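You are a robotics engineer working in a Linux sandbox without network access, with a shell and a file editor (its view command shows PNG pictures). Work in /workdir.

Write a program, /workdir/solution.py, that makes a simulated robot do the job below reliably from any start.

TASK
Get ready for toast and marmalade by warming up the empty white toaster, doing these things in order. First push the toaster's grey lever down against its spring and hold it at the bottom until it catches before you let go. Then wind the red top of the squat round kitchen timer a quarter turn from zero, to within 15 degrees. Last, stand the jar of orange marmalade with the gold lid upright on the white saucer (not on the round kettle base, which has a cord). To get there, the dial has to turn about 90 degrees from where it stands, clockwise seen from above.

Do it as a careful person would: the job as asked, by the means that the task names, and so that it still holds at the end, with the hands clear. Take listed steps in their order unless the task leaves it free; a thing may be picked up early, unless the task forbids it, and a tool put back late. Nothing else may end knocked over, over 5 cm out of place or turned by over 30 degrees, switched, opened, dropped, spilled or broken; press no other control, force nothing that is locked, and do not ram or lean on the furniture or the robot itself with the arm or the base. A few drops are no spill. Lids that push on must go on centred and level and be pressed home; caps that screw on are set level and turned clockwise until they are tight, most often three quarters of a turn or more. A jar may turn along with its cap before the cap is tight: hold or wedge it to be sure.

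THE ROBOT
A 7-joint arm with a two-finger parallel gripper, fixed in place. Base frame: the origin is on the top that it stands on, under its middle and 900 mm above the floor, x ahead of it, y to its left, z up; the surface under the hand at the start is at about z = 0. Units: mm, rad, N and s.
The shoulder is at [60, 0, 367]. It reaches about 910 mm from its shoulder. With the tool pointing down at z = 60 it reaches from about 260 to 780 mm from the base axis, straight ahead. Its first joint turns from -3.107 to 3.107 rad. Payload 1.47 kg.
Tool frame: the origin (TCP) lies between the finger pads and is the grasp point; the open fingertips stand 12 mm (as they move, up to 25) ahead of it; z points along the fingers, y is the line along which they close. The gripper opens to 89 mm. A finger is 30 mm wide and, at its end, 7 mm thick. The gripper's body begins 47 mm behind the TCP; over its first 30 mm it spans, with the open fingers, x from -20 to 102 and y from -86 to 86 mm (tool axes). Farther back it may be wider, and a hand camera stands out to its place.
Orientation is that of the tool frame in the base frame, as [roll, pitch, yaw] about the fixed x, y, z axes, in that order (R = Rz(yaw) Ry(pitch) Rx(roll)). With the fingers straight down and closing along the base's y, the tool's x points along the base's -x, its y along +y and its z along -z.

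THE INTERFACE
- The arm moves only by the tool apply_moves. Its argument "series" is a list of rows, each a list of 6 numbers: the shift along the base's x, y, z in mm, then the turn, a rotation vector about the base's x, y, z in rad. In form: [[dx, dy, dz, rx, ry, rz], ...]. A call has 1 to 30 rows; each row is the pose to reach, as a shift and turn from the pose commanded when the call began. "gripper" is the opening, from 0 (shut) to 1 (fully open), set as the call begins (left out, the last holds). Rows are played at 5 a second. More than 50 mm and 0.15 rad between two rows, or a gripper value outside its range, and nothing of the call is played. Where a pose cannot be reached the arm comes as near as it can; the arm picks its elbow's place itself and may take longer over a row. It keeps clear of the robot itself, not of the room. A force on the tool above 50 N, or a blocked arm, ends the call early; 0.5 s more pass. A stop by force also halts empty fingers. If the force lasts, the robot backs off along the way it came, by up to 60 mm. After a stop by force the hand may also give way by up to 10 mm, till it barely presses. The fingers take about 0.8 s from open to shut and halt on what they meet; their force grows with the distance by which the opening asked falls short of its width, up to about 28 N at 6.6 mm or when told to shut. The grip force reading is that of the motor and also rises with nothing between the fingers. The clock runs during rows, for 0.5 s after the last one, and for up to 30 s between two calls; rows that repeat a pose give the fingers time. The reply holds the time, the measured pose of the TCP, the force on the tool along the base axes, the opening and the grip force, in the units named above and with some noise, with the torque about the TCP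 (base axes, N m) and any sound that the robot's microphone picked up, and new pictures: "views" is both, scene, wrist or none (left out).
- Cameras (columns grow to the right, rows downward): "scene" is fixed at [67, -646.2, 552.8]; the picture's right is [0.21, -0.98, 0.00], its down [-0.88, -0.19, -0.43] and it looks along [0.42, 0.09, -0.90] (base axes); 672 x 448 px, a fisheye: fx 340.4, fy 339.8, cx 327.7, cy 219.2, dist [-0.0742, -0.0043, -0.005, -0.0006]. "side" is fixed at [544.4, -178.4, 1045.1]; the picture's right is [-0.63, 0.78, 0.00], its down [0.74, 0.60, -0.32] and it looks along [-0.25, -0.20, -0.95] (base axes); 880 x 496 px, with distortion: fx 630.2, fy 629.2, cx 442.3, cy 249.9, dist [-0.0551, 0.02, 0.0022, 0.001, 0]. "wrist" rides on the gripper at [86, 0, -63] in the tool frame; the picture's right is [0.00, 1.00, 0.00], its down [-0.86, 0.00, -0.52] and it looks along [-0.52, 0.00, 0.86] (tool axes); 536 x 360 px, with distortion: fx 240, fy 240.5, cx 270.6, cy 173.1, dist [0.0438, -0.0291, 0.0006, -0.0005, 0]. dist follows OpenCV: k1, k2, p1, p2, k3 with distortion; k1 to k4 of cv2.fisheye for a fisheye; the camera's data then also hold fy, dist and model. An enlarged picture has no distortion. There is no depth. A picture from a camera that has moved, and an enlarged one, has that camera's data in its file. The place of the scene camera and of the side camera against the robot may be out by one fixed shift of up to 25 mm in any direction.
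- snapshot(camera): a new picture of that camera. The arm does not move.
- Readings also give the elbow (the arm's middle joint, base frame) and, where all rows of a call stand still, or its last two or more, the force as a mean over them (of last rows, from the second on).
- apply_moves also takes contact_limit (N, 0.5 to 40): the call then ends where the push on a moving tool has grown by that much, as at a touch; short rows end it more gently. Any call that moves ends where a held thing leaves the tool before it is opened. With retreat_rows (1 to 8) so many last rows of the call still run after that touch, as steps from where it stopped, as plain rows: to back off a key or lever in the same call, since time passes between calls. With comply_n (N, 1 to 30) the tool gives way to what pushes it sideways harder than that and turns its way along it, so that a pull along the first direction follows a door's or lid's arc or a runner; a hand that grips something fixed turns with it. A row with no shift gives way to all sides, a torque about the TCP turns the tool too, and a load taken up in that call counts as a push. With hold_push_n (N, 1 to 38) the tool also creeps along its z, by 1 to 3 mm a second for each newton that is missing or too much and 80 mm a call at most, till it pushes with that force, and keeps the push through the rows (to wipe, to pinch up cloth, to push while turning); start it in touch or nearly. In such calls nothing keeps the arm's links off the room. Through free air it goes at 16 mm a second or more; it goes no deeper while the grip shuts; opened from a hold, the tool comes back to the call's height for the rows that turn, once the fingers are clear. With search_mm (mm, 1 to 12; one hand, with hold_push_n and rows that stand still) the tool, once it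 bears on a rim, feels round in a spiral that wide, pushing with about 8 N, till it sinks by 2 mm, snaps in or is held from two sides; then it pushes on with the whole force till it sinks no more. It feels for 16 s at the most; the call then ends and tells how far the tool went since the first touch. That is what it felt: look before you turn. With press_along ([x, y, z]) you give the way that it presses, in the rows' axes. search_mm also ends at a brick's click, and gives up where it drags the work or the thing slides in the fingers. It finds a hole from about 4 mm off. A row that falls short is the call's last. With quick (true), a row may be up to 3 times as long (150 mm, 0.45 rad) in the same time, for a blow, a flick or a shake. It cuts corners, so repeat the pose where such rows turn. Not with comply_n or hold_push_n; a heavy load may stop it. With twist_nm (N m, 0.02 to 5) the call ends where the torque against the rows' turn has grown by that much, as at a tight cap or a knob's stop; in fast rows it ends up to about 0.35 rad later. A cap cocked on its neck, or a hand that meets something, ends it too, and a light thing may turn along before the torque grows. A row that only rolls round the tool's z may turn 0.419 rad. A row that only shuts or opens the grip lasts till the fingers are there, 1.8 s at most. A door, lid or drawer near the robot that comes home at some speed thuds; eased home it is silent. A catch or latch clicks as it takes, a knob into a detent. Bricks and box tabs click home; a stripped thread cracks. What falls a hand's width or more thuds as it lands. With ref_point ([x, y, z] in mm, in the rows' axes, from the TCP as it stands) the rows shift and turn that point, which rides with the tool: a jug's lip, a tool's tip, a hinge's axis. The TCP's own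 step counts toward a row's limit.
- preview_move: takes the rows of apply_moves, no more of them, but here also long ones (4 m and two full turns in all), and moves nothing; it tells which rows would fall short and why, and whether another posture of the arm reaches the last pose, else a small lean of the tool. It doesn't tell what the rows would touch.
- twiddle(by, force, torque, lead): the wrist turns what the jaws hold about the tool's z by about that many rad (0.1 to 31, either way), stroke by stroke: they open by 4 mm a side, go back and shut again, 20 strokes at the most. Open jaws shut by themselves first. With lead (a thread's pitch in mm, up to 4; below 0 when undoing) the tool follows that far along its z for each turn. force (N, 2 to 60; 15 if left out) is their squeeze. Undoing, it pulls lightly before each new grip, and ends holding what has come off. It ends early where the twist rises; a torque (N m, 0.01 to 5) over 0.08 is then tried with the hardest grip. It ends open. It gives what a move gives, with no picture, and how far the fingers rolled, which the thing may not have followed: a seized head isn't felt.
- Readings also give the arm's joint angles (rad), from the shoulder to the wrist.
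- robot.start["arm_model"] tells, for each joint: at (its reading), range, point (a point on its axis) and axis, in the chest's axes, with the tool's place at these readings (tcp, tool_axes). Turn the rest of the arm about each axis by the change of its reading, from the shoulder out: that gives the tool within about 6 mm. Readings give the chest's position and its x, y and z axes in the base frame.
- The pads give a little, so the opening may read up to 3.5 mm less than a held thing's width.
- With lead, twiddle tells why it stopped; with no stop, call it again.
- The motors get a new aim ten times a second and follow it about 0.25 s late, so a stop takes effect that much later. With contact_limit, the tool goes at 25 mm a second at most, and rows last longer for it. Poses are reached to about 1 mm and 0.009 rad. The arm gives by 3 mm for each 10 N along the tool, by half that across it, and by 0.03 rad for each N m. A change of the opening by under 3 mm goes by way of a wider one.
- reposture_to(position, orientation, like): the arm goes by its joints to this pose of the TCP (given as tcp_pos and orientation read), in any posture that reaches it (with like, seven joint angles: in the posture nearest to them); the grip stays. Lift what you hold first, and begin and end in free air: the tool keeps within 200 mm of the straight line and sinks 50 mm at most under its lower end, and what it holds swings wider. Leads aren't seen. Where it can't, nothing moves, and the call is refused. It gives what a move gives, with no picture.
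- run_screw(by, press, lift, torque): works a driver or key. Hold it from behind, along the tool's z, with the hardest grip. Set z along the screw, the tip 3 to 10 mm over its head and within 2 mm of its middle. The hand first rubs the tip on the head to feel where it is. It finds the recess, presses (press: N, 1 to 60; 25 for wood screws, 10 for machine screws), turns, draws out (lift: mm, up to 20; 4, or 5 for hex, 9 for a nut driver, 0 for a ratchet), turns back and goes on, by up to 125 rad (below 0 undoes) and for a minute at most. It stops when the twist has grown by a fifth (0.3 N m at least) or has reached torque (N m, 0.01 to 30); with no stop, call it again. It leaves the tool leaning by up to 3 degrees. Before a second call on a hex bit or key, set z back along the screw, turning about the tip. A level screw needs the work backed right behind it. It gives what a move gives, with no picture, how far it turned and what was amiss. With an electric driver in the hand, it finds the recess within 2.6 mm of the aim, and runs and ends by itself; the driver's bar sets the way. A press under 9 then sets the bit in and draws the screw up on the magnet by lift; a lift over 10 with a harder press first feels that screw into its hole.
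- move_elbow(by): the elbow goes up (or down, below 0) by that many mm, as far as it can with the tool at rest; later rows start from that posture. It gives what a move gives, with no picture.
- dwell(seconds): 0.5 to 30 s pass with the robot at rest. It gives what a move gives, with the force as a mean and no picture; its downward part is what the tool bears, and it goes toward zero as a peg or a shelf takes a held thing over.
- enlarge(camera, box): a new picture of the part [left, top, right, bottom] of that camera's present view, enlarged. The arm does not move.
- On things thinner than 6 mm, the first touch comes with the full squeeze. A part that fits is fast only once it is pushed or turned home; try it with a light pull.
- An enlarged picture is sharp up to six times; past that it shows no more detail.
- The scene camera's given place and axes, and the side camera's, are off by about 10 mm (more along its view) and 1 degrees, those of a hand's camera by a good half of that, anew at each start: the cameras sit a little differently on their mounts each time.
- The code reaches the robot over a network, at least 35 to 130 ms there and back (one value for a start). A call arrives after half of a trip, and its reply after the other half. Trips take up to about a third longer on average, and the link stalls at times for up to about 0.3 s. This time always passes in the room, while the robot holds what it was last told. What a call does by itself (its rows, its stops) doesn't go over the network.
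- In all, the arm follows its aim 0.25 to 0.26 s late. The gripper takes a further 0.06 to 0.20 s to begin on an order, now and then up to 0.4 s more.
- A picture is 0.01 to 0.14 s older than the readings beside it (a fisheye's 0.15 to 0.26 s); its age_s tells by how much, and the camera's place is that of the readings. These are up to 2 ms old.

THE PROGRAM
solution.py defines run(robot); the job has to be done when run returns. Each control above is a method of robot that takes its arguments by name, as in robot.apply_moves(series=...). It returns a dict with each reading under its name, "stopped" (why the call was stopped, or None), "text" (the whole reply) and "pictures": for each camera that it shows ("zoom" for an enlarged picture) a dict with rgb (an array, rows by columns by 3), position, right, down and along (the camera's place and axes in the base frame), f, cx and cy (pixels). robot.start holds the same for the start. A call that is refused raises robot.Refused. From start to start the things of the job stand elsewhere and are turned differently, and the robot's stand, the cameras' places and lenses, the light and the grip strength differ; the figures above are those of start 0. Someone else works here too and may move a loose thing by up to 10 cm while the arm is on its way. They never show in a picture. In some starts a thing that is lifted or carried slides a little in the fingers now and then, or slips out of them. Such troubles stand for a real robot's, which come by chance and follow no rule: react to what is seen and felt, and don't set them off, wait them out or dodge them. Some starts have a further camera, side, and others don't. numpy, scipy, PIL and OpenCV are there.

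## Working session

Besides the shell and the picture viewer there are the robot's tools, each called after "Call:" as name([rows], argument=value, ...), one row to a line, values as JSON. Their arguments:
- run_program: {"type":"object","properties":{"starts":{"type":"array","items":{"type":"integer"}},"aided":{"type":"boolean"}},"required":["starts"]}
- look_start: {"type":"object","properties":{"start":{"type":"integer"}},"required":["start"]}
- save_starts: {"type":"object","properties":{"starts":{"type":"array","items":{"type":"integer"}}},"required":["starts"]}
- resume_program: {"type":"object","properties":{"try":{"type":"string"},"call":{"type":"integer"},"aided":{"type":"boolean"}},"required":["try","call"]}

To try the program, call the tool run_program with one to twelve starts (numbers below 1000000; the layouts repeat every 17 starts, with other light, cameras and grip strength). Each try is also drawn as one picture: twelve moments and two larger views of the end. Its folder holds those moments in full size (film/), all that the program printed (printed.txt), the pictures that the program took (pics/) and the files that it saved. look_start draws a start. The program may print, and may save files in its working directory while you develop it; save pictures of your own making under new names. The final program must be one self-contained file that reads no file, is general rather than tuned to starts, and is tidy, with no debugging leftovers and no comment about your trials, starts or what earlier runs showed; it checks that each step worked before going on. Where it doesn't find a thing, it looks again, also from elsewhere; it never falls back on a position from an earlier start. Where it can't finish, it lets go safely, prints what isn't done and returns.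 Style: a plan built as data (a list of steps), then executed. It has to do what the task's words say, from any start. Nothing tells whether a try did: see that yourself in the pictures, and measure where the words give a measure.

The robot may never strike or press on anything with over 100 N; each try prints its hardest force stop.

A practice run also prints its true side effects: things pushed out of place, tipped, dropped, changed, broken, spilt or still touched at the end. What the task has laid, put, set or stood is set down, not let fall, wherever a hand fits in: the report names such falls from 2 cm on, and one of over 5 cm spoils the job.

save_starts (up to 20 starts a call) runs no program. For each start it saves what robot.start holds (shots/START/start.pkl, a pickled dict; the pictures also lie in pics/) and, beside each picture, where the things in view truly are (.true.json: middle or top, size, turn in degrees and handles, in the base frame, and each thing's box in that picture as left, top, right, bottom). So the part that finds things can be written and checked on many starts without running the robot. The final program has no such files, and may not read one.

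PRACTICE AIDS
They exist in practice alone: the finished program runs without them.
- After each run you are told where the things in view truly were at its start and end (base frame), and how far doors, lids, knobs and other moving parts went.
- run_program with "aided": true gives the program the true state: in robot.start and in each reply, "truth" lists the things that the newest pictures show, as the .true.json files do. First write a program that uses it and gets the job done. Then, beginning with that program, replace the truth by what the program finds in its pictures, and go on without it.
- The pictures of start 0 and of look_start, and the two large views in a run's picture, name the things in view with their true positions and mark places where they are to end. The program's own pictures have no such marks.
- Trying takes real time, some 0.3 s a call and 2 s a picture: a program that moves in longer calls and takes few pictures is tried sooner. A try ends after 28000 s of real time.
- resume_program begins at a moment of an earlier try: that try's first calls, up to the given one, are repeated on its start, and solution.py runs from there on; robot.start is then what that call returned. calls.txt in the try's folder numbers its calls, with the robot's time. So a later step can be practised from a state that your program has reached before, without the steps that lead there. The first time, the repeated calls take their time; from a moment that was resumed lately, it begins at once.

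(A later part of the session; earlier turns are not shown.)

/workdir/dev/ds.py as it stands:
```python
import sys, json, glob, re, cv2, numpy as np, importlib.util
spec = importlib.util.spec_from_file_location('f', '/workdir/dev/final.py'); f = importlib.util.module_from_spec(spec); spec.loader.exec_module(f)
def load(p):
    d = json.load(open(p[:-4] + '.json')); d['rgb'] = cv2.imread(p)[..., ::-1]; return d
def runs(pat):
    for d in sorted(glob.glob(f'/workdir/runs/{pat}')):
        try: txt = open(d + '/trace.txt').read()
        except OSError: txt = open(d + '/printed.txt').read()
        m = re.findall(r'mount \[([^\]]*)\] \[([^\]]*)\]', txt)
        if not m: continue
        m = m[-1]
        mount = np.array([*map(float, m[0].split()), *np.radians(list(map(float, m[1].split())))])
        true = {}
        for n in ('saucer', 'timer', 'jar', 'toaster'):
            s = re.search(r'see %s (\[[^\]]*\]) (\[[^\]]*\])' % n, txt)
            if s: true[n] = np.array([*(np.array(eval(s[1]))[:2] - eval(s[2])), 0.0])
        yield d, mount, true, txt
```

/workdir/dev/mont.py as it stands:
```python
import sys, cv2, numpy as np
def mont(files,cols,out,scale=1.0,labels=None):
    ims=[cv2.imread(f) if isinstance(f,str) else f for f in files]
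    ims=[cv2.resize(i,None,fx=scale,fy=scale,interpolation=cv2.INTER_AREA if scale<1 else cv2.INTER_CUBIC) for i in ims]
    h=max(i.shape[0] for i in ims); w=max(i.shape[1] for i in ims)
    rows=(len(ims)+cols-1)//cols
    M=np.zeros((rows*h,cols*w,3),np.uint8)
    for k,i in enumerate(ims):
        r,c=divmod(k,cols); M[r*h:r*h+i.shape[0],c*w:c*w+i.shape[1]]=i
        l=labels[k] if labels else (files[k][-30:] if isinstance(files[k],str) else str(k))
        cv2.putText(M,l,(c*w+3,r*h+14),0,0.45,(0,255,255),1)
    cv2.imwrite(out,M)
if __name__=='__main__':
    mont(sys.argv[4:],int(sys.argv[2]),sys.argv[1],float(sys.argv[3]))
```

Call:
run_program(starts=[700025,700026,700027,700028,700029,700030,700031,700032,700033,700034,700035,700036])

```text
start 700025: the program ran to its end; ended at 84 s after 71 calls; force stops 0; side effects: none; picture: runs/022_start700025/film.png
truly, at the start (base frame, mm): toaster lever middle [737.0, -463.0, 120.0], slid to -0.0 (shut 0.0, open 58.0); dial middle [291.0, -361.0, 48.0], turned to 0.0 degrees (shut 0.0, open 355.0); orange marmalade jar middle [408.0, -591.0, 52.0], turned 124.0 degrees; saucer middle [573.0, -672.0, 10.0], turned -45.0 degrees; drink bottle cap middle [419.0, -97.0, 195.0], turned -93.0 degrees; cloves jar lid middle [542.0, -58.0, 130.0], turned -53.0 degrees; drink bottle middle [419.0, -97.0, 102.0], turned -93.0 degrees; chilli jar lid middle [507.0, -12.0, 130.0], turned -53.0 degrees; thyme jar lid middle [577.0, -105.0, 130.0], turned -53.0 degrees; mustard powder box middle [502.0, 117.0, 254.0], turned -73.0 degrees; cumin jar lid middle [523.0, -73.0, 78.0], turned -53.0 degrees; paprika jar lid middle [488.0, -27.0, 78.0], turned -53.0 degrees; oregano jar lid middle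 [558.0, -119.0, 78.0], turned -53.0 degrees; garlic jar lid middle [389.0, 53.0, 114.0], turned -47.0 degrees; cloves jar middle [570.0, -37.0, 106.0], turned -53.0 degrees; chilli jar middle [535.0, 9.0, 106.0], turned -53.0 degrees
truly, at the end (base frame, mm): toaster lever middle [737.0, -464.0, 62.0], slid to 57.7 (shut 0.0, open 58.0); dial middle [292.0, -361.0, 48.0], turned to 90.3 degrees (shut 0.0, open 355.0); orange marmalade jar middle [571.0, -672.0, 57.0], turned 135.0 degrees; saucer middle [573.0, -672.0, 10.0], turned -45.0 degrees; lid middle [571.0, -672.0, 105.0], turned 135.0 degrees; kettle base middle [540.0, -429.0, 12.0], turned -83.0 degrees; toaster cancel button middle [661.0, -517.0, 52.0], slid to -0.0 (shut 0.0, open 4.0); browning dial middle [642.0, -458.0, 52.0], turned to 0.0 degrees (shut 0.0, open 270.0); kitchen timer middle [292.0, -361.0, 17.0], turned 55.0 degrees; toaster middle [778.0, -453.0, 89.0], turned -75.0 degrees; kettle cord middle [723.0, -237.0, 96.0]; toaster cord middle [886.0, -362.0, 161.0]
truly, parts that move: toaster lever slides from 0 (shut) to 58 (open) mm: -0 at the start, -0 to 58 on the way, 57.7 at the end; dial turns from 0 (shut) to 355 (open) degrees: 0 at the start, 0 to 92.5 on the way, 90.3 at the end; browning dial turns from 0 (shut) to 270 (open) degrees: 0 at the start, 0 to 0 on the way, 0 at the end; toaster cancel button slides from 0 (shut) to 4 (open) mm: -0 at the start, -0 to -0 on the way, -0 at the end
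Done: find the toaster, the timer, the jar and the saucer.
Done: learn the timer's scale at zero.
Done: push the toaster's lever down until it catches.
Done: wind the timer a quarter turn.
Done: stand the jar on the saucer.

start 700026: the program ran to its end; ended at 86 s after 71 calls; force stops 0; side effects: none; picture: runs/022_start700026/film.png
truly, at the start (base frame, mm): toaster lever middle [666.0, -393.0, 120.0], slid to -0.0 (shut 0.0, open 58.0); dial middle [279.0, -235.0, 48.0], turned to 0.0 degrees (shut 0.0, open 355.0); orange marmalade jar middle [283.0, -456.0, 52.0], turned -156.0 degrees; saucer middle [561.0, -588.0, 10.0], turned 45.0 degrees; drink bottle cap middle [349.0, -26.0, 195.0], turned -93.0 degrees; thyme jar lid middle [507.0, -34.0, 130.0], turned -53.0 degrees; cloves jar lid middle [472.0, 12.0, 130.0], turned -53.0 degrees; drink bottle middle [349.0, -26.0, 102.0], turned -93.0 degrees; kettle plug middle [730.0, -128.0, 358.0], turned -45.0 degrees; oregano jar lid middle [487.0, -48.0, 78.0], turned -53.0 degrees; chilli jar lid middle [437.0, 59.0, 130.0], turned -53.0 degrees; cumin jar lid middle [452.0, -2.0, 78.0], turned -53.0 degrees; kitchen timer middle [279.0, -235.0, 17.0], turned 43.0 degrees; thyme jar middle [534.0, -13.0, 106.0], turned -53.0 degrees; lid middle [283.0, -455.0, 100.0], turned -156.0 degrees; toaster plug middle [774.0, -172.0, 358.0], turned -45.0 degrees
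truly, at the end (base frame, mm): toaster lever middle [666.0, -393.0, 62.0], slid to 57.7 (shut 0.0, open 58.0); dial middle [278.0, -236.0, 48.0], turned to 90.8 degrees (shut 0.0, open 355.0); orange marmalade jar middle [561.0, -590.0, 57.0], turned -137.0 degrees; saucer middle [561.0, -588.0, 10.0], turned 45.0 degrees; lid middle [560.0, -590.0, 105.0], turned -137.0 degrees; toaster cancel button middle [591.0, -446.0, 52.0], slid to -0.0 (shut 0.0, open 4.0); browning dial middle [572.0, -387.0, 52.0], turned to 0.0 degrees (shut 0.0, open 270.0); kettle base middle [469.0, -359.0, 12.0], turned -83.0 degrees; toaster middle [707.0, -382.0, 89.0], turned -75.0 degrees; kitchen timer middle [278.0, -236.0, 17.0], turned 43.0 degrees; kettle cord middle [653.0, -167.0, 96.0]; toaster cord middle [815.0, -291.0, 161.0]
truly, parts that move: toaster lever slides from 0 (shut) to 58 (open) mm: -0 at the start, -0 to 57.9 on the way, 57.7 at the end; dial turns from 0 (shut) to 355 (open) degrees: 0 at the start, 0 to 92.9 on the way, 90.8 at the end; browning dial turns from 0 (shut) to 270 (open) degrees: 0 at the start, 0 to 0 on the way, 0 at the end; toaster cancel button slides from 0 (shut) to 4 (open) mm: -0 at the start, -0 to -0 on the way, -0 at the end
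Done: find the toaster, the timer, the jar and the saucer.
Done: learn the timer's scale at zero.
Done: push the toaster's lever down until it catches.
Done: wind the timer a quarter turn.
Done: stand the jar on the saucer.

start 700027: the program ran to its end; ended at 89 s after 71 calls; force stops 0; side effects: none; picture: runs/022_start700027/film.png
truly, at the start (base frame, mm): toaster lever middle [737.0, -463.0, 120.0], slid to -0.0 (shut 0.0, open 58.0); dial middle [270.0, -317.0, 48.0], turned to 0.0 degrees (shut 0.0, open 355.0); orange marmalade jar middle [317.0, -500.0, 52.0], turned 52.0 degrees; saucer middle [573.0, -672.0, 10.0], turned -45.0 degrees; drink bottle cap middle [419.0, -97.0, 195.0], turned -93.0 degrees; mustard powder box middle [502.0, 118.0, 254.0], turned -73.0 degrees; cloves jar lid middle [542.0, -58.0, 130.0], turned -53.0 degrees; chilli jar lid middle [507.0, -12.0, 130.0], turned -53.0 degrees; thyme jar lid middle [577.0, -104.0, 130.0], turned -53.0 degrees; drink bottle middle [419.0, -97.0, 102.0], turned -93.0 degrees; garlic jar lid middle [389.0, 54.0, 114.0], turned -47.0 degrees; cumin jar lid middle [523.0, -73.0, 78.0], turned -53.0 degrees; paprika jar lid middle [488.0, -26.0, 78.0], turned -53.0 degrees; oregano jar lid middle [558.0, -119.0, 78.0], turned -53.0 degrees; pestle middle [453.0, 187.0, 271.0], turned -75.0 degrees; cloves jar middle [570.0, -37.0, 106.0], turned -53.0 degrees
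truly, at the end (base frame, mm): toaster lever middle [737.0, -463.0, 62.0], slid to 57.7 (shut 0.0, open 58.0); dial middle [273.0, -317.0, 48.0], turned to 89.9 degrees (shut 0.0, open 355.0); orange marmalade jar middle [572.0, -672.0, 57.0], turned 57.0 degrees; saucer middle [573.0, -672.0, 10.0], turned -45.0 degrees; lid middle [572.0, -672.0, 105.0], turned 57.0 degrees; toaster cancel button middle [661.0, -517.0, 52.0], slid to -0.0 (shut 0.0, open 4.0); kettle base middle [540.0, -429.0, 12.0], turned -83.0 degrees; browning dial middle [643.0, -458.0, 52.0], turned to 0.0 degrees (shut 0.0, open 270.0); toaster middle [778.0, -452.0, 89.0], turned -75.0 degrees; kitchen timer middle [273.0, -317.0, 17.0], turned -65.0 degrees; kettle cord middle [724.0, -237.0, 96.0]; toaster cord middle [886.0, -361.0, 161.0]
truly, parts that move: toaster lever slides from 0 (shut) to 58 (open) mm: -0 at the start, -0 to 58 on the way, 57.7 at the end; dial turns from 0 (shut) to 355 (open) degrees: 0 at the start, 0 to 92.1 on the way, 89.9 at the end; browning dial turns from 0 (shut) to 270 (open) degrees: 0 at the start, 0 to 0 on the way, 0 at the end; toaster cancel button slides from 0 (shut) to 4 (open) mm: -0 at the start, -0 to -0 on the way, -0 at the end
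Done: find the toaster, the timer, the jar and the saucer.
Done: learn the timer's scale at zero.
Done: push the toaster's lever down until it catches.
Done: wind the timer a quarter turn.
Done: stand the jar on the saucer.

start 700028: the program ran to its end; ended at 82 s after 71 calls; force stops 0; side effects: none; picture: runs/022_start700028/film.png
truly, at the start (base frame, mm): toaster lever middle [702.0, -428.0, 120.0], slid to -0.0 (shut 0.0, open 58.0); dial middle [289.0, -287.0, 48.0], turned to 0.0 degrees (shut 0.0, open 355.0); orange marmalade jar middle [396.0, -600.0, 52.0], turned 132.0 degrees; saucer middle [538.0, -636.0, 10.0], turned -45.0 degrees; drink bottle cap middle [384.0, -61.0, 195.0], turned -93.0 degrees; mustard powder box middle [467.0, 153.0, 254.0], turned -73.0 degrees; cloves jar lid middle [507.0, -23.0, 130.0], turned -53.0 degrees; chilli jar lid middle [472.0, 23.0, 130.0], turned -53.0 degrees; thyme jar lid middle [542.0, -69.0, 130.0], turned -53.0 degrees; drink bottle middle [384.0, -61.0, 102.0], turned -93.0 degrees; garlic jar lid middle [353.0, 89.0, 114.0], turned -47.0 degrees; cumin jar lid middle [488.0, -37.0, 78.0], turned -53.0 degrees; paprika jar lid middle [453.0, 9.0, 78.0], turned -53.0 degrees; oregano jar lid middle [523.0, -84.0, 78.0], turned -53.0 degrees; pestle middle [418.0, 222.0, 271.0], turned -75.0 degrees; cloves jar middle [535.0, -2.0, 106.0], turned -53.0 degrees
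truly, at the end (base frame, mm): toaster lever middle [702.0, -428.0, 62.0], slid to 57.7 (shut 0.0, open 58.0); dial middle [289.0, -287.0, 48.0], turned to 90.0 degrees (shut 0.0, open 355.0); orange marmalade jar middle [537.0, -637.0, 57.0], turned 139.0 degrees; saucer middle [538.0, -636.0, 10.0], turned -45.0 degrees; lid middle [537.0, -637.0, 105.0], turned 139.0 degrees; toaster cancel button middle [626.0, -481.0, 52.0], slid to -0.0 (shut 0.0, open 4.0); kettle base middle [504.0, -394.0, 12.0], turned -83.0 degrees; browning dial middle [607.0, -422.0, 52.0], turned to 0.0 degrees (shut 0.0, open 270.0); toaster middle [742.0, -417.0, 89.0], turned -75.0 degrees; kitchen timer middle [289.0, -287.0, 17.0], turned -79.0 degrees; kettle cord middle [688.0, -202.0, 96.0]; toaster cord middle [851.0, -326.0, 161.0]
truly, parts that move: toaster lever slides from 0 (shut) to 58 (open) mm: -0 at the start, -0 to 57.9 on the way, 57.7 at the end; dial turns from 0 (shut) to 355 (open) degrees: 0 at the start, 0 to 92.1 on the way, 90 at the end; browning dial turns from 0 (shut) to 270 (open) degrees: 0 at the start, 0 to 0 on the way, 0 at the end; toaster cancel button slides from 0 (shut) to 4 (open) mm: -0 at the start, -0 to -0 on the way, -0 at the end
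Done: find the toaster, the timer, the jar and the saucer.
Done: learn the timer's scale at zero.
Done: push the toaster's lever down until it catches.
Done: wind the timer a quarter turn.
Done: stand the jar on the saucer.

start 700029: the program ran to its end; ended at 82 s after 72 calls; force stops 0; side effects: none; picture: runs/022_start700029/film.png
truly, at the start (base frame, mm): toaster lever middle [702.0, -428.0, 120.0], slid to -0.0 (shut 0.0, open 58.0); dial middle [130.0, -318.0, 48.0], turned to 0.0 degrees (shut 0.0, open 355.0); orange marmalade jar middle [376.0, -536.0, 52.0], turned -133.0 degrees; saucer middle [538.0, -636.0, 10.0], turned -45.0 degrees; drink bottle cap middle [384.0, -61.0, 195.0], turned -93.0 degrees; thyme jar lid middle [542.0, -69.0, 130.0], turned -53.0 degrees; drink bottle middle [384.0, -61.0, 102.0], turned -93.0 degrees; cloves jar lid middle [507.0, -23.0, 130.0], turned -53.0 degrees; oregano jar lid middle [523.0, -84.0, 78.0], turned -53.0 degrees; cumin jar lid middle [488.0, -37.0, 78.0], turned -53.0 degrees; chilli jar lid middle [472.0, 23.0, 130.0], turned -53.0 degrees; thyme jar middle [570.0, -48.0, 106.0], turned -53.0 degrees; kettle plug middle [766.0, -163.0, 358.0], turned -45.0 degrees; paprika jar lid middle [453.0, 9.0, 78.0], turned -53.0 degrees; lid middle [376.0, -536.0, 100.0], turned -133.0 degrees; cloves jar middle [535.0, -2.0, 106.0], turned -53.0 degrees
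truly, at the end (base frame, mm): toaster lever middle [702.0, -428.0, 62.0], slid to 57.7 (shut 0.0, open 58.0); dial middle [131.0, -318.0, 48.0], turned to 89.5 degrees (shut 0.0, open 355.0); orange marmalade jar middle [536.0, -635.0, 57.0], turned -127.0 degrees; saucer middle [538.0, -636.0, 10.0], turned -45.0 degrees; lid middle [536.0, -635.0, 105.0], turned -127.0 degrees; toaster cancel button middle [626.0, -481.0, 52.0], slid to -0.0 (shut 0.0, open 4.0); kettle base middle [504.0, -394.0, 12.0], turned -83.0 degrees; browning dial middle [607.0, -422.0, 52.0], turned to 0.0 degrees (shut 0.0, open 270.0); toaster middle [742.0, -417.0, 89.0], turned -75.0 degrees; kettle cord middle [688.0, -202.0, 96.0]; kitchen timer middle [131.0, -319.0, 18.0], turned 93.0 degrees; toaster cord middle [851.0, -326.0, 161.0]
truly, parts that move: toaster lever slides from 0 (shut) to 58 (open) mm: -0 at the start, -0 to 58 on the way, 57.7 at the end; dial turns from 0 (shut) to 355 (open) degrees: 0 at the start, 0 to 91.9 on the way, 89.5 at the end; browning dial turns from 0 (shut) to 270 (open) degrees: 0 at the start, 0 to 0 on the way, 0 at the end; toaster cancel button slides from 0 (shut) to 4 (open) mm: -0 at the start, -0 to -0 on the way, -0 at the end
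Done: find the toaster, the timer, the jar and the saucer.
Done: learn the timer's scale at zero.
Done: push the toaster's lever down until it catches.
Done: wind the timer a quarter turn.
Done: stand the jar on the saucer.

start 700030: the program ran to its end; ended at 84 s after 71 calls; force stops 0; side effects: none; picture: runs/022_start700030/film.png
truly, at the start (base frame, mm): toaster lever middle [702.0, -428.0, 120.0], slid to -0.0 (shut 0.0, open 58.0); dial middle [263.0, -259.0, 48.0], turned to 0.0 degrees (shut 0.0, open 355.0); orange marmalade jar middle [393.0, -579.0, 52.0], turned -63.0 degrees; saucer middle [538.0, -636.0, 10.0], turned -45.0 degrees; lid middle [394.0, -578.0, 100.0], turned -63.0 degrees; drink bottle cap middle [384.0, -61.0, 195.0], turned -93.0 degrees; kitchen timer middle [263.0, -259.0, 17.0], turned 108.0 degrees; kettle base middle [504.0, -394.0, 12.0], turned -83.0 degrees; drink bottle middle [384.0, -61.0, 102.0], turned -93.0 degrees; browning dial middle [607.0, -422.0, 52.0], turned to 0.0 degrees (shut 0.0, open 270.0); thyme jar lid middle [542.0, -69.0, 130.0], turned -53.0 degrees; oregano jar lid middle [523.0, -84.0, 78.0], turned -53.0 degrees; toaster cancel button middle [626.0, -481.0, 52.0], slid to -0.0 (shut 0.0, open 4.0); cloves jar lid middle [507.0, -23.0, 130.0], turned -53.0 degrees; cumin jar lid middle [488.0, -37.0, 78.0], turned -53.0 degrees
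truly, at the end (base frame, mm): toaster lever middle [702.0, -428.0, 62.0], slid to 57.7 (shut 0.0, open 58.0); dial middle [263.0, -259.0, 48.0], turned to 92.4 degrees (shut 0.0, open 355.0); orange marmalade jar middle [537.0, -638.0, 57.0], turned -56.0 degrees; saucer middle [538.0, -636.0, 10.0], turned -45.0 degrees; lid middle [537.0, -638.0, 105.0], turned -56.0 degrees; toaster cancel button middle [626.0, -481.0, 52.0], slid to -0.0 (shut 0.0, open 4.0); kettle base middle [504.0, -394.0, 12.0], turned -83.0 degrees; browning dial middle [607.0, -422.0, 52.0], turned to 0.0 degrees (shut 0.0, open 270.0); toaster middle [742.0, -417.0, 89.0], turned -75.0 degrees; kitchen timer middle [263.0, -259.0, 17.0], turned 109.0 degrees; kettle cord middle [688.0, -202.0, 96.0]; toaster cord middle [851.0, -326.0, 161.0]
truly, parts that move: toaster lever slides from 0 (shut) to 58 (open) mm: -0 at the start, -0 to 57.9 on the way, 57.7 at the end; dial turns from 0 (shut) to 355 (open) degrees: 0 at the start, 0 to 94.5 on the way, 92.4 at the end; browning dial turns from 0 (shut) to 270 (open) degrees: 0 at the start, 0 to 0 on the way, 0 at the end; toaster cancel button slides from 0 (shut) to 4 (open) mm: -0 at the start, -0 to -0 on the way, -0 at the end
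Done: find the toaster, the timer, the jar and the saucer.
Done: learn the timer's scale at zero.
Done: push the toaster's lever down until it catches.
Done: wind the timer a quarter turn.
Done: stand the jar on the saucer.

start 700031: the program ran to its end; ended at 83 s after 71 calls; force stops 0; side effects: none; picture: runs/022_start700031/film.png
truly, at the start (base frame, mm): toaster lever middle [702.0, -428.0, 120.0], slid to -0.0 (shut 0.0, open 58.0); dial middle [317.0, -501.0, 48.0], turned to 0.0 degrees (shut 0.0, open 355.0); orange marmalade jar middle [404.0, -580.0, 52.0], turned -142.0 degrees; saucer middle [538.0, -636.0, 10.0], turned -45.0 degrees; drink bottle cap middle [384.0, -61.0, 195.0], turned -93.0 degrees; mustard powder box middle [467.0, 153.0, 254.0], turned -73.0 degrees; cloves jar lid middle [507.0, -23.0, 130.0], turned -53.0 degrees; chilli jar lid middle [472.0, 23.0, 130.0], turned -53.0 degrees; thyme jar lid middle [542.0, -69.0, 130.0], turned -53.0 degrees; pestle middle [418.0, 222.0, 271.0], turned -75.0 degrees; cloves jar middle [535.0, -2.0, 106.0], turned -53.0 degrees; chilli jar middle [500.0, 44.0, 106.0], turned -53.0 degrees; drink bottle middle [384.0, -61.0, 102.0], turned -93.0 degrees; cumin jar lid middle [488.0, -37.0, 78.0], turned -53.0 degrees; thyme jar middle [570.0, -48.0, 106.0], turned -53.0 degrees; kettle plug middle [766.0, -163.0, 358.0], turned -45.0 degrees
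truly, at the end (base frame, mm): toaster lever middle [702.0, -428.0, 62.0], slid to 57.7 (shut 0.0, open 58.0); dial middle [319.0, -502.0, 48.0], turned to 86.5 degrees (shut 0.0, open 355.0); orange marmalade jar middle [536.0, -635.0, 57.0], turned -135.0 degrees; saucer middle [538.0, -636.0, 10.0], turned -45.0 degrees; lid middle [536.0, -635.0, 105.0], turned -135.0 degrees; kitchen timer middle [319.0, -502.0, 18.0], turned -130.0 degrees; toaster cancel button middle [626.0, -481.0, 52.0], slid to -0.0 (shut 0.0, open 4.0); kettle base middle [504.0, -394.0, 12.0], turned -83.0 degrees; browning dial middle [607.0, -422.0, 52.0], turned to 0.0 degrees (shut 0.0, open 270.0); toaster middle [742.0, -417.0, 89.0], turned -75.0 degrees; kettle cord middle [688.0, -202.0, 96.0]; toaster cord middle [851.0, -326.0, 161.0]
truly, parts that move: toaster lever slides from 0 (shut) to 58 (open) mm: -0 at the start, -0 to 57.8 on the way, 57.7 at the end; dial turns from 0 (shut) to 355 (open) degrees: 0 at the start, 0 to 88.5 on the way, 86.5 at the end; browning dial turns from 0 (shut) to 270 (open) degrees: 0 at the start, 0 to 0 on the way, 0 at the end; toaster cancel button slides from 0 (shut) to 4 (open) mm: -0 at the start, -0 to -0 on the way, -0 at the end
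Done: find the toaster, the timer, the jar and the saucer.
Done: learn the timer's scale at zero.
Done: push the toaster's lever down until it catches.
Done: wind the timer a quarter turn.
Done: stand the jar on the saucer.

start 700032: the program ran to its end; ended at 85 s after 71 calls; force stops 0; side effects: none; picture: runs/022_start700032/film.png
truly, at the start (base frame, mm): toaster lever middle [666.0, -393.0, 120.0], slid to -0.0 (shut 0.0, open 58.0); dial middle [226.0, -251.0, 48.0], turned to 0.0 degrees (shut 0.0, open 355.0); orange marmalade jar middle [368.0, -523.0, 52.0], turned -45.0 degrees; saucer middle [543.0, -616.0, 10.0], turned -41.0 degrees; drink bottle cap middle [349.0, -26.0, 195.0], turned -93.0 degrees; kettle plug middle [730.0, -128.0, 358.0], turned -45.0 degrees; thyme jar lid middle [507.0, -34.0, 130.0], turned -53.0 degrees; cloves jar lid middle [472.0, 13.0, 130.0], turned -53.0 degrees; toaster plug middle [774.0, -172.0, 358.0], turned -45.0 degrees; drink bottle middle [349.0, -26.0, 102.0], turned -93.0 degrees; oregano jar lid middle [487.0, -48.0, 78.0], turned -53.0 degrees; chilli jar lid middle [437.0, 59.0, 130.0], turned -53.0 degrees; cumin jar lid middle [452.0, -2.0, 78.0], turned -53.0 degrees; kettle cord middle [653.0, -166.0, 96.0]; thyme jar middle [534.0, -13.0, 106.0], turned -53.0 degrees; lid middle [368.0, -523.0, 100.0], turned -45.0 degrees
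truly, at the end (base frame, mm): toaster lever middle [666.0, -393.0, 62.0], slid to 57.7 (shut 0.0, open 58.0); dial middle [226.0, -251.0, 48.0], turned to 90.6 degrees (shut 0.0, open 355.0); orange marmalade jar middle [541.0, -613.0, 57.0], turned -38.0 degrees; saucer middle [543.0, -616.0, 10.0], turned -41.0 degrees; lid middle [541.0, -613.0, 105.0], turned -38.0 degrees; toaster cancel button middle [591.0, -446.0, 52.0], slid to -0.0 (shut 0.0, open 4.0); browning dial middle [572.0, -387.0, 52.0], turned to 0.0 degrees (shut 0.0, open 270.0); kettle base middle [469.0, -358.0, 12.0], turned -83.0 degrees; toaster middle [707.0, -382.0, 89.0], turned -75.0 degrees; kitchen timer middle [226.0, -251.0, 17.0], turned -70.0 degrees; kettle cord middle [653.0, -166.0, 96.0]; toaster cord middle [815.0, -291.0, 161.0]
truly, parts that move: toaster lever slides from 0 (shut) to 58 (open) mm: -0 at the start, -0 to 57.9 on the way, 57.7 at the end; dial turns from 0 (shut) to 355 (open) degrees: 0 at the start, 0 to 92.9 on the way, 90.6 at the end; browning dial turns from 0 (shut) to 270 (open) degrees: 0 at the start, 0 to 0 on the way, 0 at the end; toaster cancel button slides from 0 (shut) to 4 (open) mm: -0 at the start, -0 to -0 on the way, -0 at the end; grill door turns from 0 (shut) to 88 (open) degrees: -0 at the start, -0 to -0 on the way, -0 at the end
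Done: find the toaster, the timer, the jar and the saucer.
Done: learn the timer's scale at zero.
Done: push the toaster's lever down until it catches.
Done: wind the timer a quarter turn.
Done: stand the jar on the saucer.

start 700033: the program ran to its end; ended at 84 s after 71 calls; force stops 0; side effects: none; picture: runs/022_start700033/film.png
truly, at the start (base frame, mm): toaster lever middle [702.0, -428.0, 120.0], slid to -0.0 (shut 0.0, open 58.0); dial middle [288.0, -303.0, 48.0], turned to 0.0 degrees (shut 0.0, open 355.0); orange marmalade jar middle [316.0, -496.0, 52.0], turned 131.0 degrees; saucer middle [538.0, -636.0, 10.0], turned -45.0 degrees; drink bottle cap middle [384.0, -61.0, 195.0], turned -93.0 degrees; thyme jar lid middle [542.0, -69.0, 130.0], turned -53.0 degrees; cloves jar lid middle [507.0, -23.0, 130.0], turned -53.0 degrees; chilli jar lid middle [472.0, 23.0, 130.0], turned -53.0 degrees; mustard powder box middle [467.0, 153.0, 254.0], turned -73.0 degrees; drink bottle middle [384.0, -61.0, 102.0], turned -93.0 degrees; oregano jar lid middle [523.0, -84.0, 78.0], turned -53.0 degrees; cumin jar lid middle [488.0, -37.0, 78.0], turned -53.0 degrees; thyme jar middle [570.0, -48.0, 106.0], turned -53.0 degrees; kettle plug middle [766.0, -163.0, 358.0], turned -45.0 degrees; cloves jar middle [535.0, -2.0, 106.0], turned -53.0 degrees; paprika jar lid middle [453.0, 9.0, 78.0], turned -53.0 degrees
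truly, at the end (base frame, mm): toaster lever middle [702.0, -428.0, 62.0], slid to 57.7 (shut 0.0, open 58.0); dial middle [288.0, -305.0, 48.0], turned to 90.6 degrees (shut 0.0, open 355.0); orange marmalade jar middle [543.0, -645.0, 57.0], turned 142.0 degrees; saucer middle [538.0, -636.0, 10.0], turned -45.0 degrees; lid middle [543.0, -645.0, 105.0], turned 142.0 degrees; toaster cancel button middle [626.0, -481.0, 52.0], slid to -0.0 (shut 0.0, open 4.0); browning dial middle [607.0, -422.0, 52.0], turned to 0.0 degrees (shut 0.0, open 270.0); kettle base middle [504.0, -394.0, 12.0], turned -83.0 degrees; toaster middle [742.0, -417.0, 89.0], turned -75.0 degrees; kitchen timer middle [288.0, -305.0, 17.0], turned 28.0 degrees; kettle cord middle [688.0, -202.0, 96.0]; toaster cord middle [851.0, -326.0, 161.0]
truly, parts that move: toaster lever slides from 0 (shut) to 58 (open) mm: -0 at the start, -0 to 58 on the way, 57.7 at the end; dial turns from 0 (shut) to 355 (open) degrees: 0 at the start, 0 to 92.7 on the way, 90.6 at the end; browning dial turns from 0 (shut) to 270 (open) degrees: 0 at the start, 0 to 0 on the way, 0 at the end; toaster cancel button slides from 0 (shut) to 4 (open) mm: -0 at the start, -0 to -0 on the way, -0 at the end
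Done: find the toaster, the timer, the jar and the saucer.
Done: learn the timer's scale at zero.
Done: push the toaster's lever down until it catches.
Done: wind the timer a quarter turn.
Done: stand the jar on the saucer.

start 700034: the program ran to its end; ended at 82 s after 71 calls; force stops 0; side effects: none; picture: runs/022_start700034/film.png
truly, at the start (base frame, mm): toaster lever middle [702.0, -428.0, 120.0], slid to -0.0 (shut 0.0, open 58.0); dial middle [253.0, -374.0, 48.0], turned to 0.0 degrees (shut 0.0, open 355.0); orange marmalade jar middle [403.0, -558.0, 52.0], turned -45.0 degrees; saucer middle [538.0, -636.0, 10.0], turned -45.0 degrees; drink bottle cap middle [384.0, -61.0, 195.0], turned -93.0 degrees; thyme jar lid middle [542.0, -69.0, 130.0], turned -53.0 degrees; cloves jar lid middle [507.0, -23.0, 130.0], turned -53.0 degrees; chilli jar lid middle [472.0, 23.0, 130.0], turned -53.0 degrees; mustard powder box middle [467.0, 153.0, 254.0], turned -73.0 degrees; drink bottle middle [384.0, -61.0, 102.0], turned -93.0 degrees; oregano jar lid middle [523.0, -84.0, 78.0], turned -53.0 degrees; cumin jar lid middle [488.0, -37.0, 78.0], turned -53.0 degrees; thyme jar middle [570.0, -48.0, 106.0], turned -53.0 degrees; cloves jar middle [535.0, -2.0, 106.0], turned -53.0 degrees; kettle plug middle [766.0, -163.0, 358.0], turned -45.0 degrees; paprika jar lid middle [453.0, 9.0, 78.0], turned -53.0 degrees
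truly, at the end (base frame, mm): toaster lever middle [702.0, -428.0, 62.0], slid to 57.7 (shut 0.0, open 58.0); dial middle [253.0, -374.0, 48.0], turned to 90.3 degrees (shut 0.0, open 355.0); orange marmalade jar middle [537.0, -638.0, 57.0], turned -39.0 degrees; saucer middle [538.0, -636.0, 10.0], turned -45.0 degrees; lid middle [537.0, -638.0, 105.0], turned -39.0 degrees; toaster cancel button middle [626.0, -481.0, 52.0], slid to -0.0 (shut 0.0, open 4.0); kettle base middle [504.0, -394.0, 12.0], turned -83.0 degrees; browning dial middle [607.0, -422.0, 52.0], turned to 0.0 degrees (shut 0.0, open 270.0); kitchen timer middle [253.0, -374.0, 17.0], turned -60.0 degrees; toaster middle [742.0, -417.0, 89.0], turned -75.0 degrees; kettle cord middle [688.0, -202.0, 96.0]; toaster cord middle [851.0, -326.0, 161.0]
truly, parts that move: toaster lever slides from 0 (shut) to 58 (open) mm: -0 at the start, -0 to 58 on the way, 57.7 at the end; dial turns from 0 (shut) to 355 (open) degrees: 0 at the start, 0 to 92.2 on the way, 90.3 at the end; browning dial turns from 0 (shut) to 270 (open) degrees: 0 at the start, 0 to 0 on the way, 0 at the end; toaster cancel button slides from 0 (shut) to 4 (open) mm: -0 at the start, -0 to -0 on the way, -0 at the end
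Done: find the toaster, the timer, the jar and the saucer.
Done: learn the timer's scale at zero.
Done: push the toaster's lever down until it catches.
Done: wind the timer a quarter turn.
Done: stand the jar on the saucer.

start 700035: the program ran to its end; ended at 82 s after 71 calls; force stops 0; side effects: none; picture: runs/022_start700035/film.png
truly, at the start (base frame, mm): toaster lever middle [701.0, -428.0, 120.0], slid to -0.0 (shut 0.0, open 58.0); dial middle [269.0, -333.0, 48.0], turned to 0.0 degrees (shut 0.0, open 355.0); orange marmalade jar middle [406.0, -574.0, 52.0], turned -21.0 degrees; saucer middle [537.0, -636.0, 10.0], turned -45.0 degrees; drink bottle cap middle [384.0, -62.0, 195.0], turned -93.0 degrees; kitchen timer middle [269.0, -333.0, 17.0], turned 82.0 degrees; lid middle [406.0, -574.0, 100.0], turned -21.0 degrees
truly, at the end (base frame, mm): toaster lever middle [702.0, -428.0, 62.0], slid to 57.7 (shut 0.0, open 58.0); dial middle [270.0, -334.0, 48.0], turned to 89.6 degrees (shut 0.0, open 355.0); orange marmalade jar middle [534.0, -637.0, 57.0], turned -15.0 degrees; saucer middle [537.0, -636.0, 10.0], turned -45.0 degrees; lid middle [534.0, -637.0, 105.0], turned -15.0 degrees; toaster cancel button middle [626.0, -482.0, 52.0], slid to -0.0 (shut 0.0, open 4.0); kettle base middle [504.0, -394.0, 12.0], turned -83.0 degrees; browning dial middle [607.0, -422.0, 52.0], turned to 0.0 degrees (shut 0.0, open 270.0); kitchen timer middle [270.0, -334.0, 17.0], turned 80.0 degrees; toaster middle [742.0, -417.0, 89.0], turned -75.0 degrees; kettle cord middle [688.0, -202.0, 96.0]; toaster cord middle [850.0, -326.0, 161.0]
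truly, parts that move: toaster lever slides from 0 (shut) to 58 (open) mm: -0 at the start, -0 to 57.9 on the way, 57.7 at the end; dial turns from 0 (shut) to 355 (open) degrees: 0 at the start, 0 to 91.7 on the way, 89.6 at the end; browning dial turns from 0 (shut) to 270 (open) degrees: 0 at the start, 0 to 0 on the way, 0 at the end; toaster cancel button slides from 0 (shut) to 4 (open) mm: -0 at the start, -0 to -0 on the way, -0 at the end
Done: find the toaster, the timer, the jar and the saucer.
Done: learn the timer's scale at zero.
Done: push the toaster's lever down until it catches.
Done: wind the timer a quarter turn.
Done: stand the jar on the saucer.

start 700036: the program ran to its end; ended at 84 s after 71 calls; force stops 0; side effects: none; picture: runs/022_start700036/film.png
truly, at the start (base frame, mm): toaster lever middle [701.0, -428.0, 120.0], slid to -0.0 (shut 0.0, open 58.0); dial middle [315.0, -514.0, 48.0], turned to 0.0 degrees (shut 0.0, open 355.0); orange marmalade jar middle [229.0, -380.0, 52.0], turned 176.0 degrees; saucer middle [537.0, -636.0, 10.0], turned -45.0 degrees; lid middle [229.0, -380.0, 100.0], turned 175.0 degrees
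truly, at the end (base frame, mm): toaster lever middle [702.0, -428.0, 62.0], slid to 57.7 (shut 0.0, open 58.0); dial middle [320.0, -515.0, 48.0], turned to 88.2 degrees (shut 0.0, open 355.0); orange marmalade jar middle [536.0, -636.0, 57.0], turned -146.0 degrees; saucer middle [537.0, -636.0, 10.0], turned -45.0 degrees; lid middle [536.0, -636.0, 105.0], turned -146.0 degrees; kitchen timer middle [320.0, -516.0, 18.0], turned -148.0 degrees; toaster cancel button middle [626.0, -482.0, 52.0], slid to -0.0 (shut 0.0, open 4.0); kettle base middle [504.0, -394.0, 12.0], turned -83.0 degrees; browning dial middle [607.0, -422.0, 52.0], turned to 0.0 degrees (shut 0.0, open 270.0); toaster middle [742.0, -417.0, 89.0], turned -75.0 degrees; kettle cord middle [688.0, -202.0, 96.0]; toaster cord middle [850.0, -326.0, 161.0]
truly, parts that move: toaster lever slides from 0 (shut) to 58 (open) mm: -0 at the start, -0 to 58 on the way, 57.7 at the end; dial turns from 0 (shut) to 355 (open) degrees: 0 at the start, 0 to 90.4 on the way, 88.2 at the end; browning dial turns from 0 (shut) to 270 (open) degrees: 0 at the start, 0 to 0 on the way, 0 at the end; toaster cancel button slides from 0 (shut) to 4 (open) mm: -0 at the start, -0 to -0 on the way, -0 at the end
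Done: find the toaster, the timer, the jar and the saucer.
Done: learn the timer's scale at zero.
Done: push the toaster's lever down until it catches.
Done: wind the timer a quarter turn.
Done: stand the jar on the saucer.
```

View /workdir/runs/022_start700033/film.png

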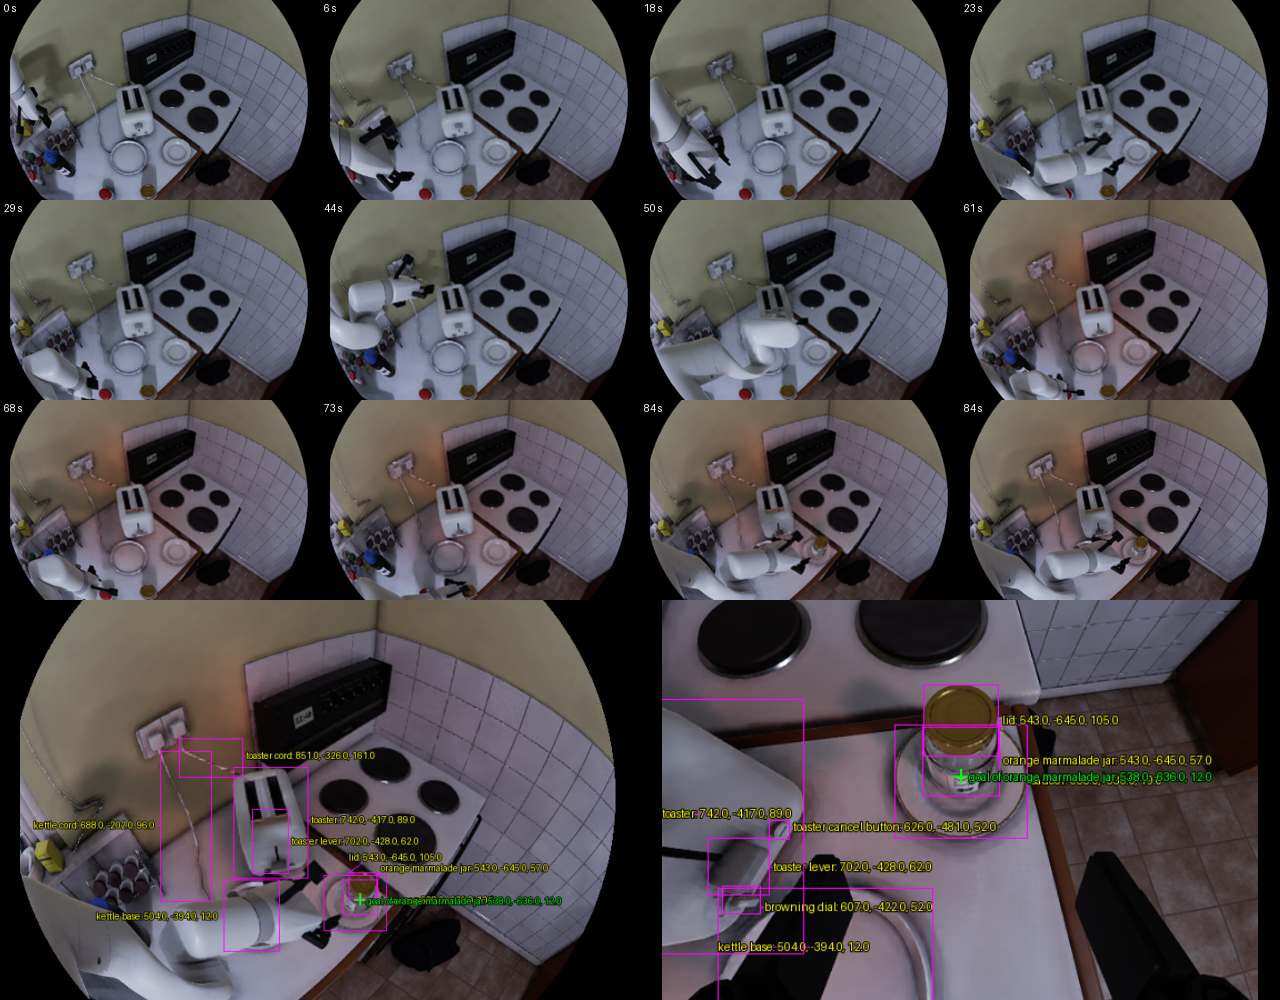

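```bash
cd /workdir; grep -n -i "fault" solution.py; tail -16 runs/022_start700033/calls.txt | cut -c1-220; ls runs/022_start700033/pics | tail -8
```

```text
34:Bulk = namedtuple("Bulk", "height radius length width", defaults=(0.0, 0.0))
429:    largest = max(groups, key=len, default=[])
477:class Pose(namedtuple("Pose", "position heading lean", defaults=(np.zeros(3),))):
56 71.2 s apply_moves
57 71.3 s snapshot
58 73.0 s apply_moves
59 74.7 s apply_moves
60 74.8 s snapshot
61 76.7 s apply_moves
62 76.8 s snapshot
63 78.1 s apply_moves
64 78.2 s snapshot
65 79.3 s apply_moves
66 79.4 s snapshot
67 81.6 s apply_moves
68 81.7 s snapshot
69 83.9 s apply_moves
70 84.0 s snapshot
71 84.2 s enlarge
079_wrist.json
079_wrist.png
081_wrist.json
081_wrist.png
084_wrist.json
084_wrist.png
085_zoom.json
085_zoom.png
```

```bash
cd /workdir/dev; cat t31.py; python3 t31.py ../runs/022_start700033 7; ls ../runs/022_start700033/pics/*wrist.png | tail -6 | xargs python3 mont.py m.png 3 1
```

```text
from ds import *
d = sys.argv[1]
ps = sorted(glob.glob(d + '/pics/*wrist.png'))
views = [f.View(load(p)) for p in ps[1:14]]
mount = f.calibrate_mount(views); print(np.round(mount, 3))
for p in ps[-int(sys.argv[2]):]:
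    v = f.View(load(p), mount)
    # tool pose from the camera
    A = v.given_axes @ np.array([[0, 1, 0], [-0.856, 0, -0.517], [-0.517, 0, 0.856]])
    tcp = v.given_origin - A @ f.CAMERA
    edges = sorted(f.patch_edges(v, f.is_gold), key=lambda e: -e[1])
    foot, share = f.fit_outline(v, edges[0][0], f.LID_OUTLINE, tcp + A @ f.JAR_HANG if p != ps[-1] else np.array([537, -636, 0.]), True)
    print(p[-13:], np.round(tcp), np.round(foot, 1), round(share, 2), 'hang', np.round(A.T @ (foot - tcp) - f.JAR_HANG, 1), np.round(f.find(v, 'saucer', np.array([537, -636, 0]), 135), 1))
[-3.710e-01  2.720e-01  5.739e+00 -5.000e-03  3.000e-03  9.000e-03]
068_wrist.png [ 299. -468.  146.] [ 315.2 -496.6   -1.1] 1.0 hang [-40.6  -1.5  67.8] [[ 533.5 -634.9    0. ]]
072_wrist.png [ 312. -491.   72.] [ 3.148e+02 -4.965e+02 -2.000e-01] 0.75 hang [-0.7  0.   0.1] [[ 532.8 -635.7    0. ]]
074_wrist.png [ 421. -561.  108.] [ 423.2 -565.    32.2] 0.79 hang [-4.7  0.4  0.7] [[ 536.2 -636.4    0. ]]
077_wrist.png [ 503. -612.  110.] [ 504.8 -614.5   31.3] 0.79 hang [-7.4 -0.   1.3] [[ 537.1 -636.4    0. ]]
079_wrist.png [ 534. -635.  113.] [ 536.5 -637.5   34. ] 0.79 hang [-7.6 -0.3  2.1] []
081_wrist.png [ 535. -635.   85.] [ 537.  -637.5    6.4] 0.79 hang [-7.5 -0.2  1.7] []
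084_wrist.png [ 459. -537.  195.] [ 539.9 -642.     7.9] 1.0 hang [ -6.8  -1.9 170.1] [[ 536.9 -636.8    0. ]]
```

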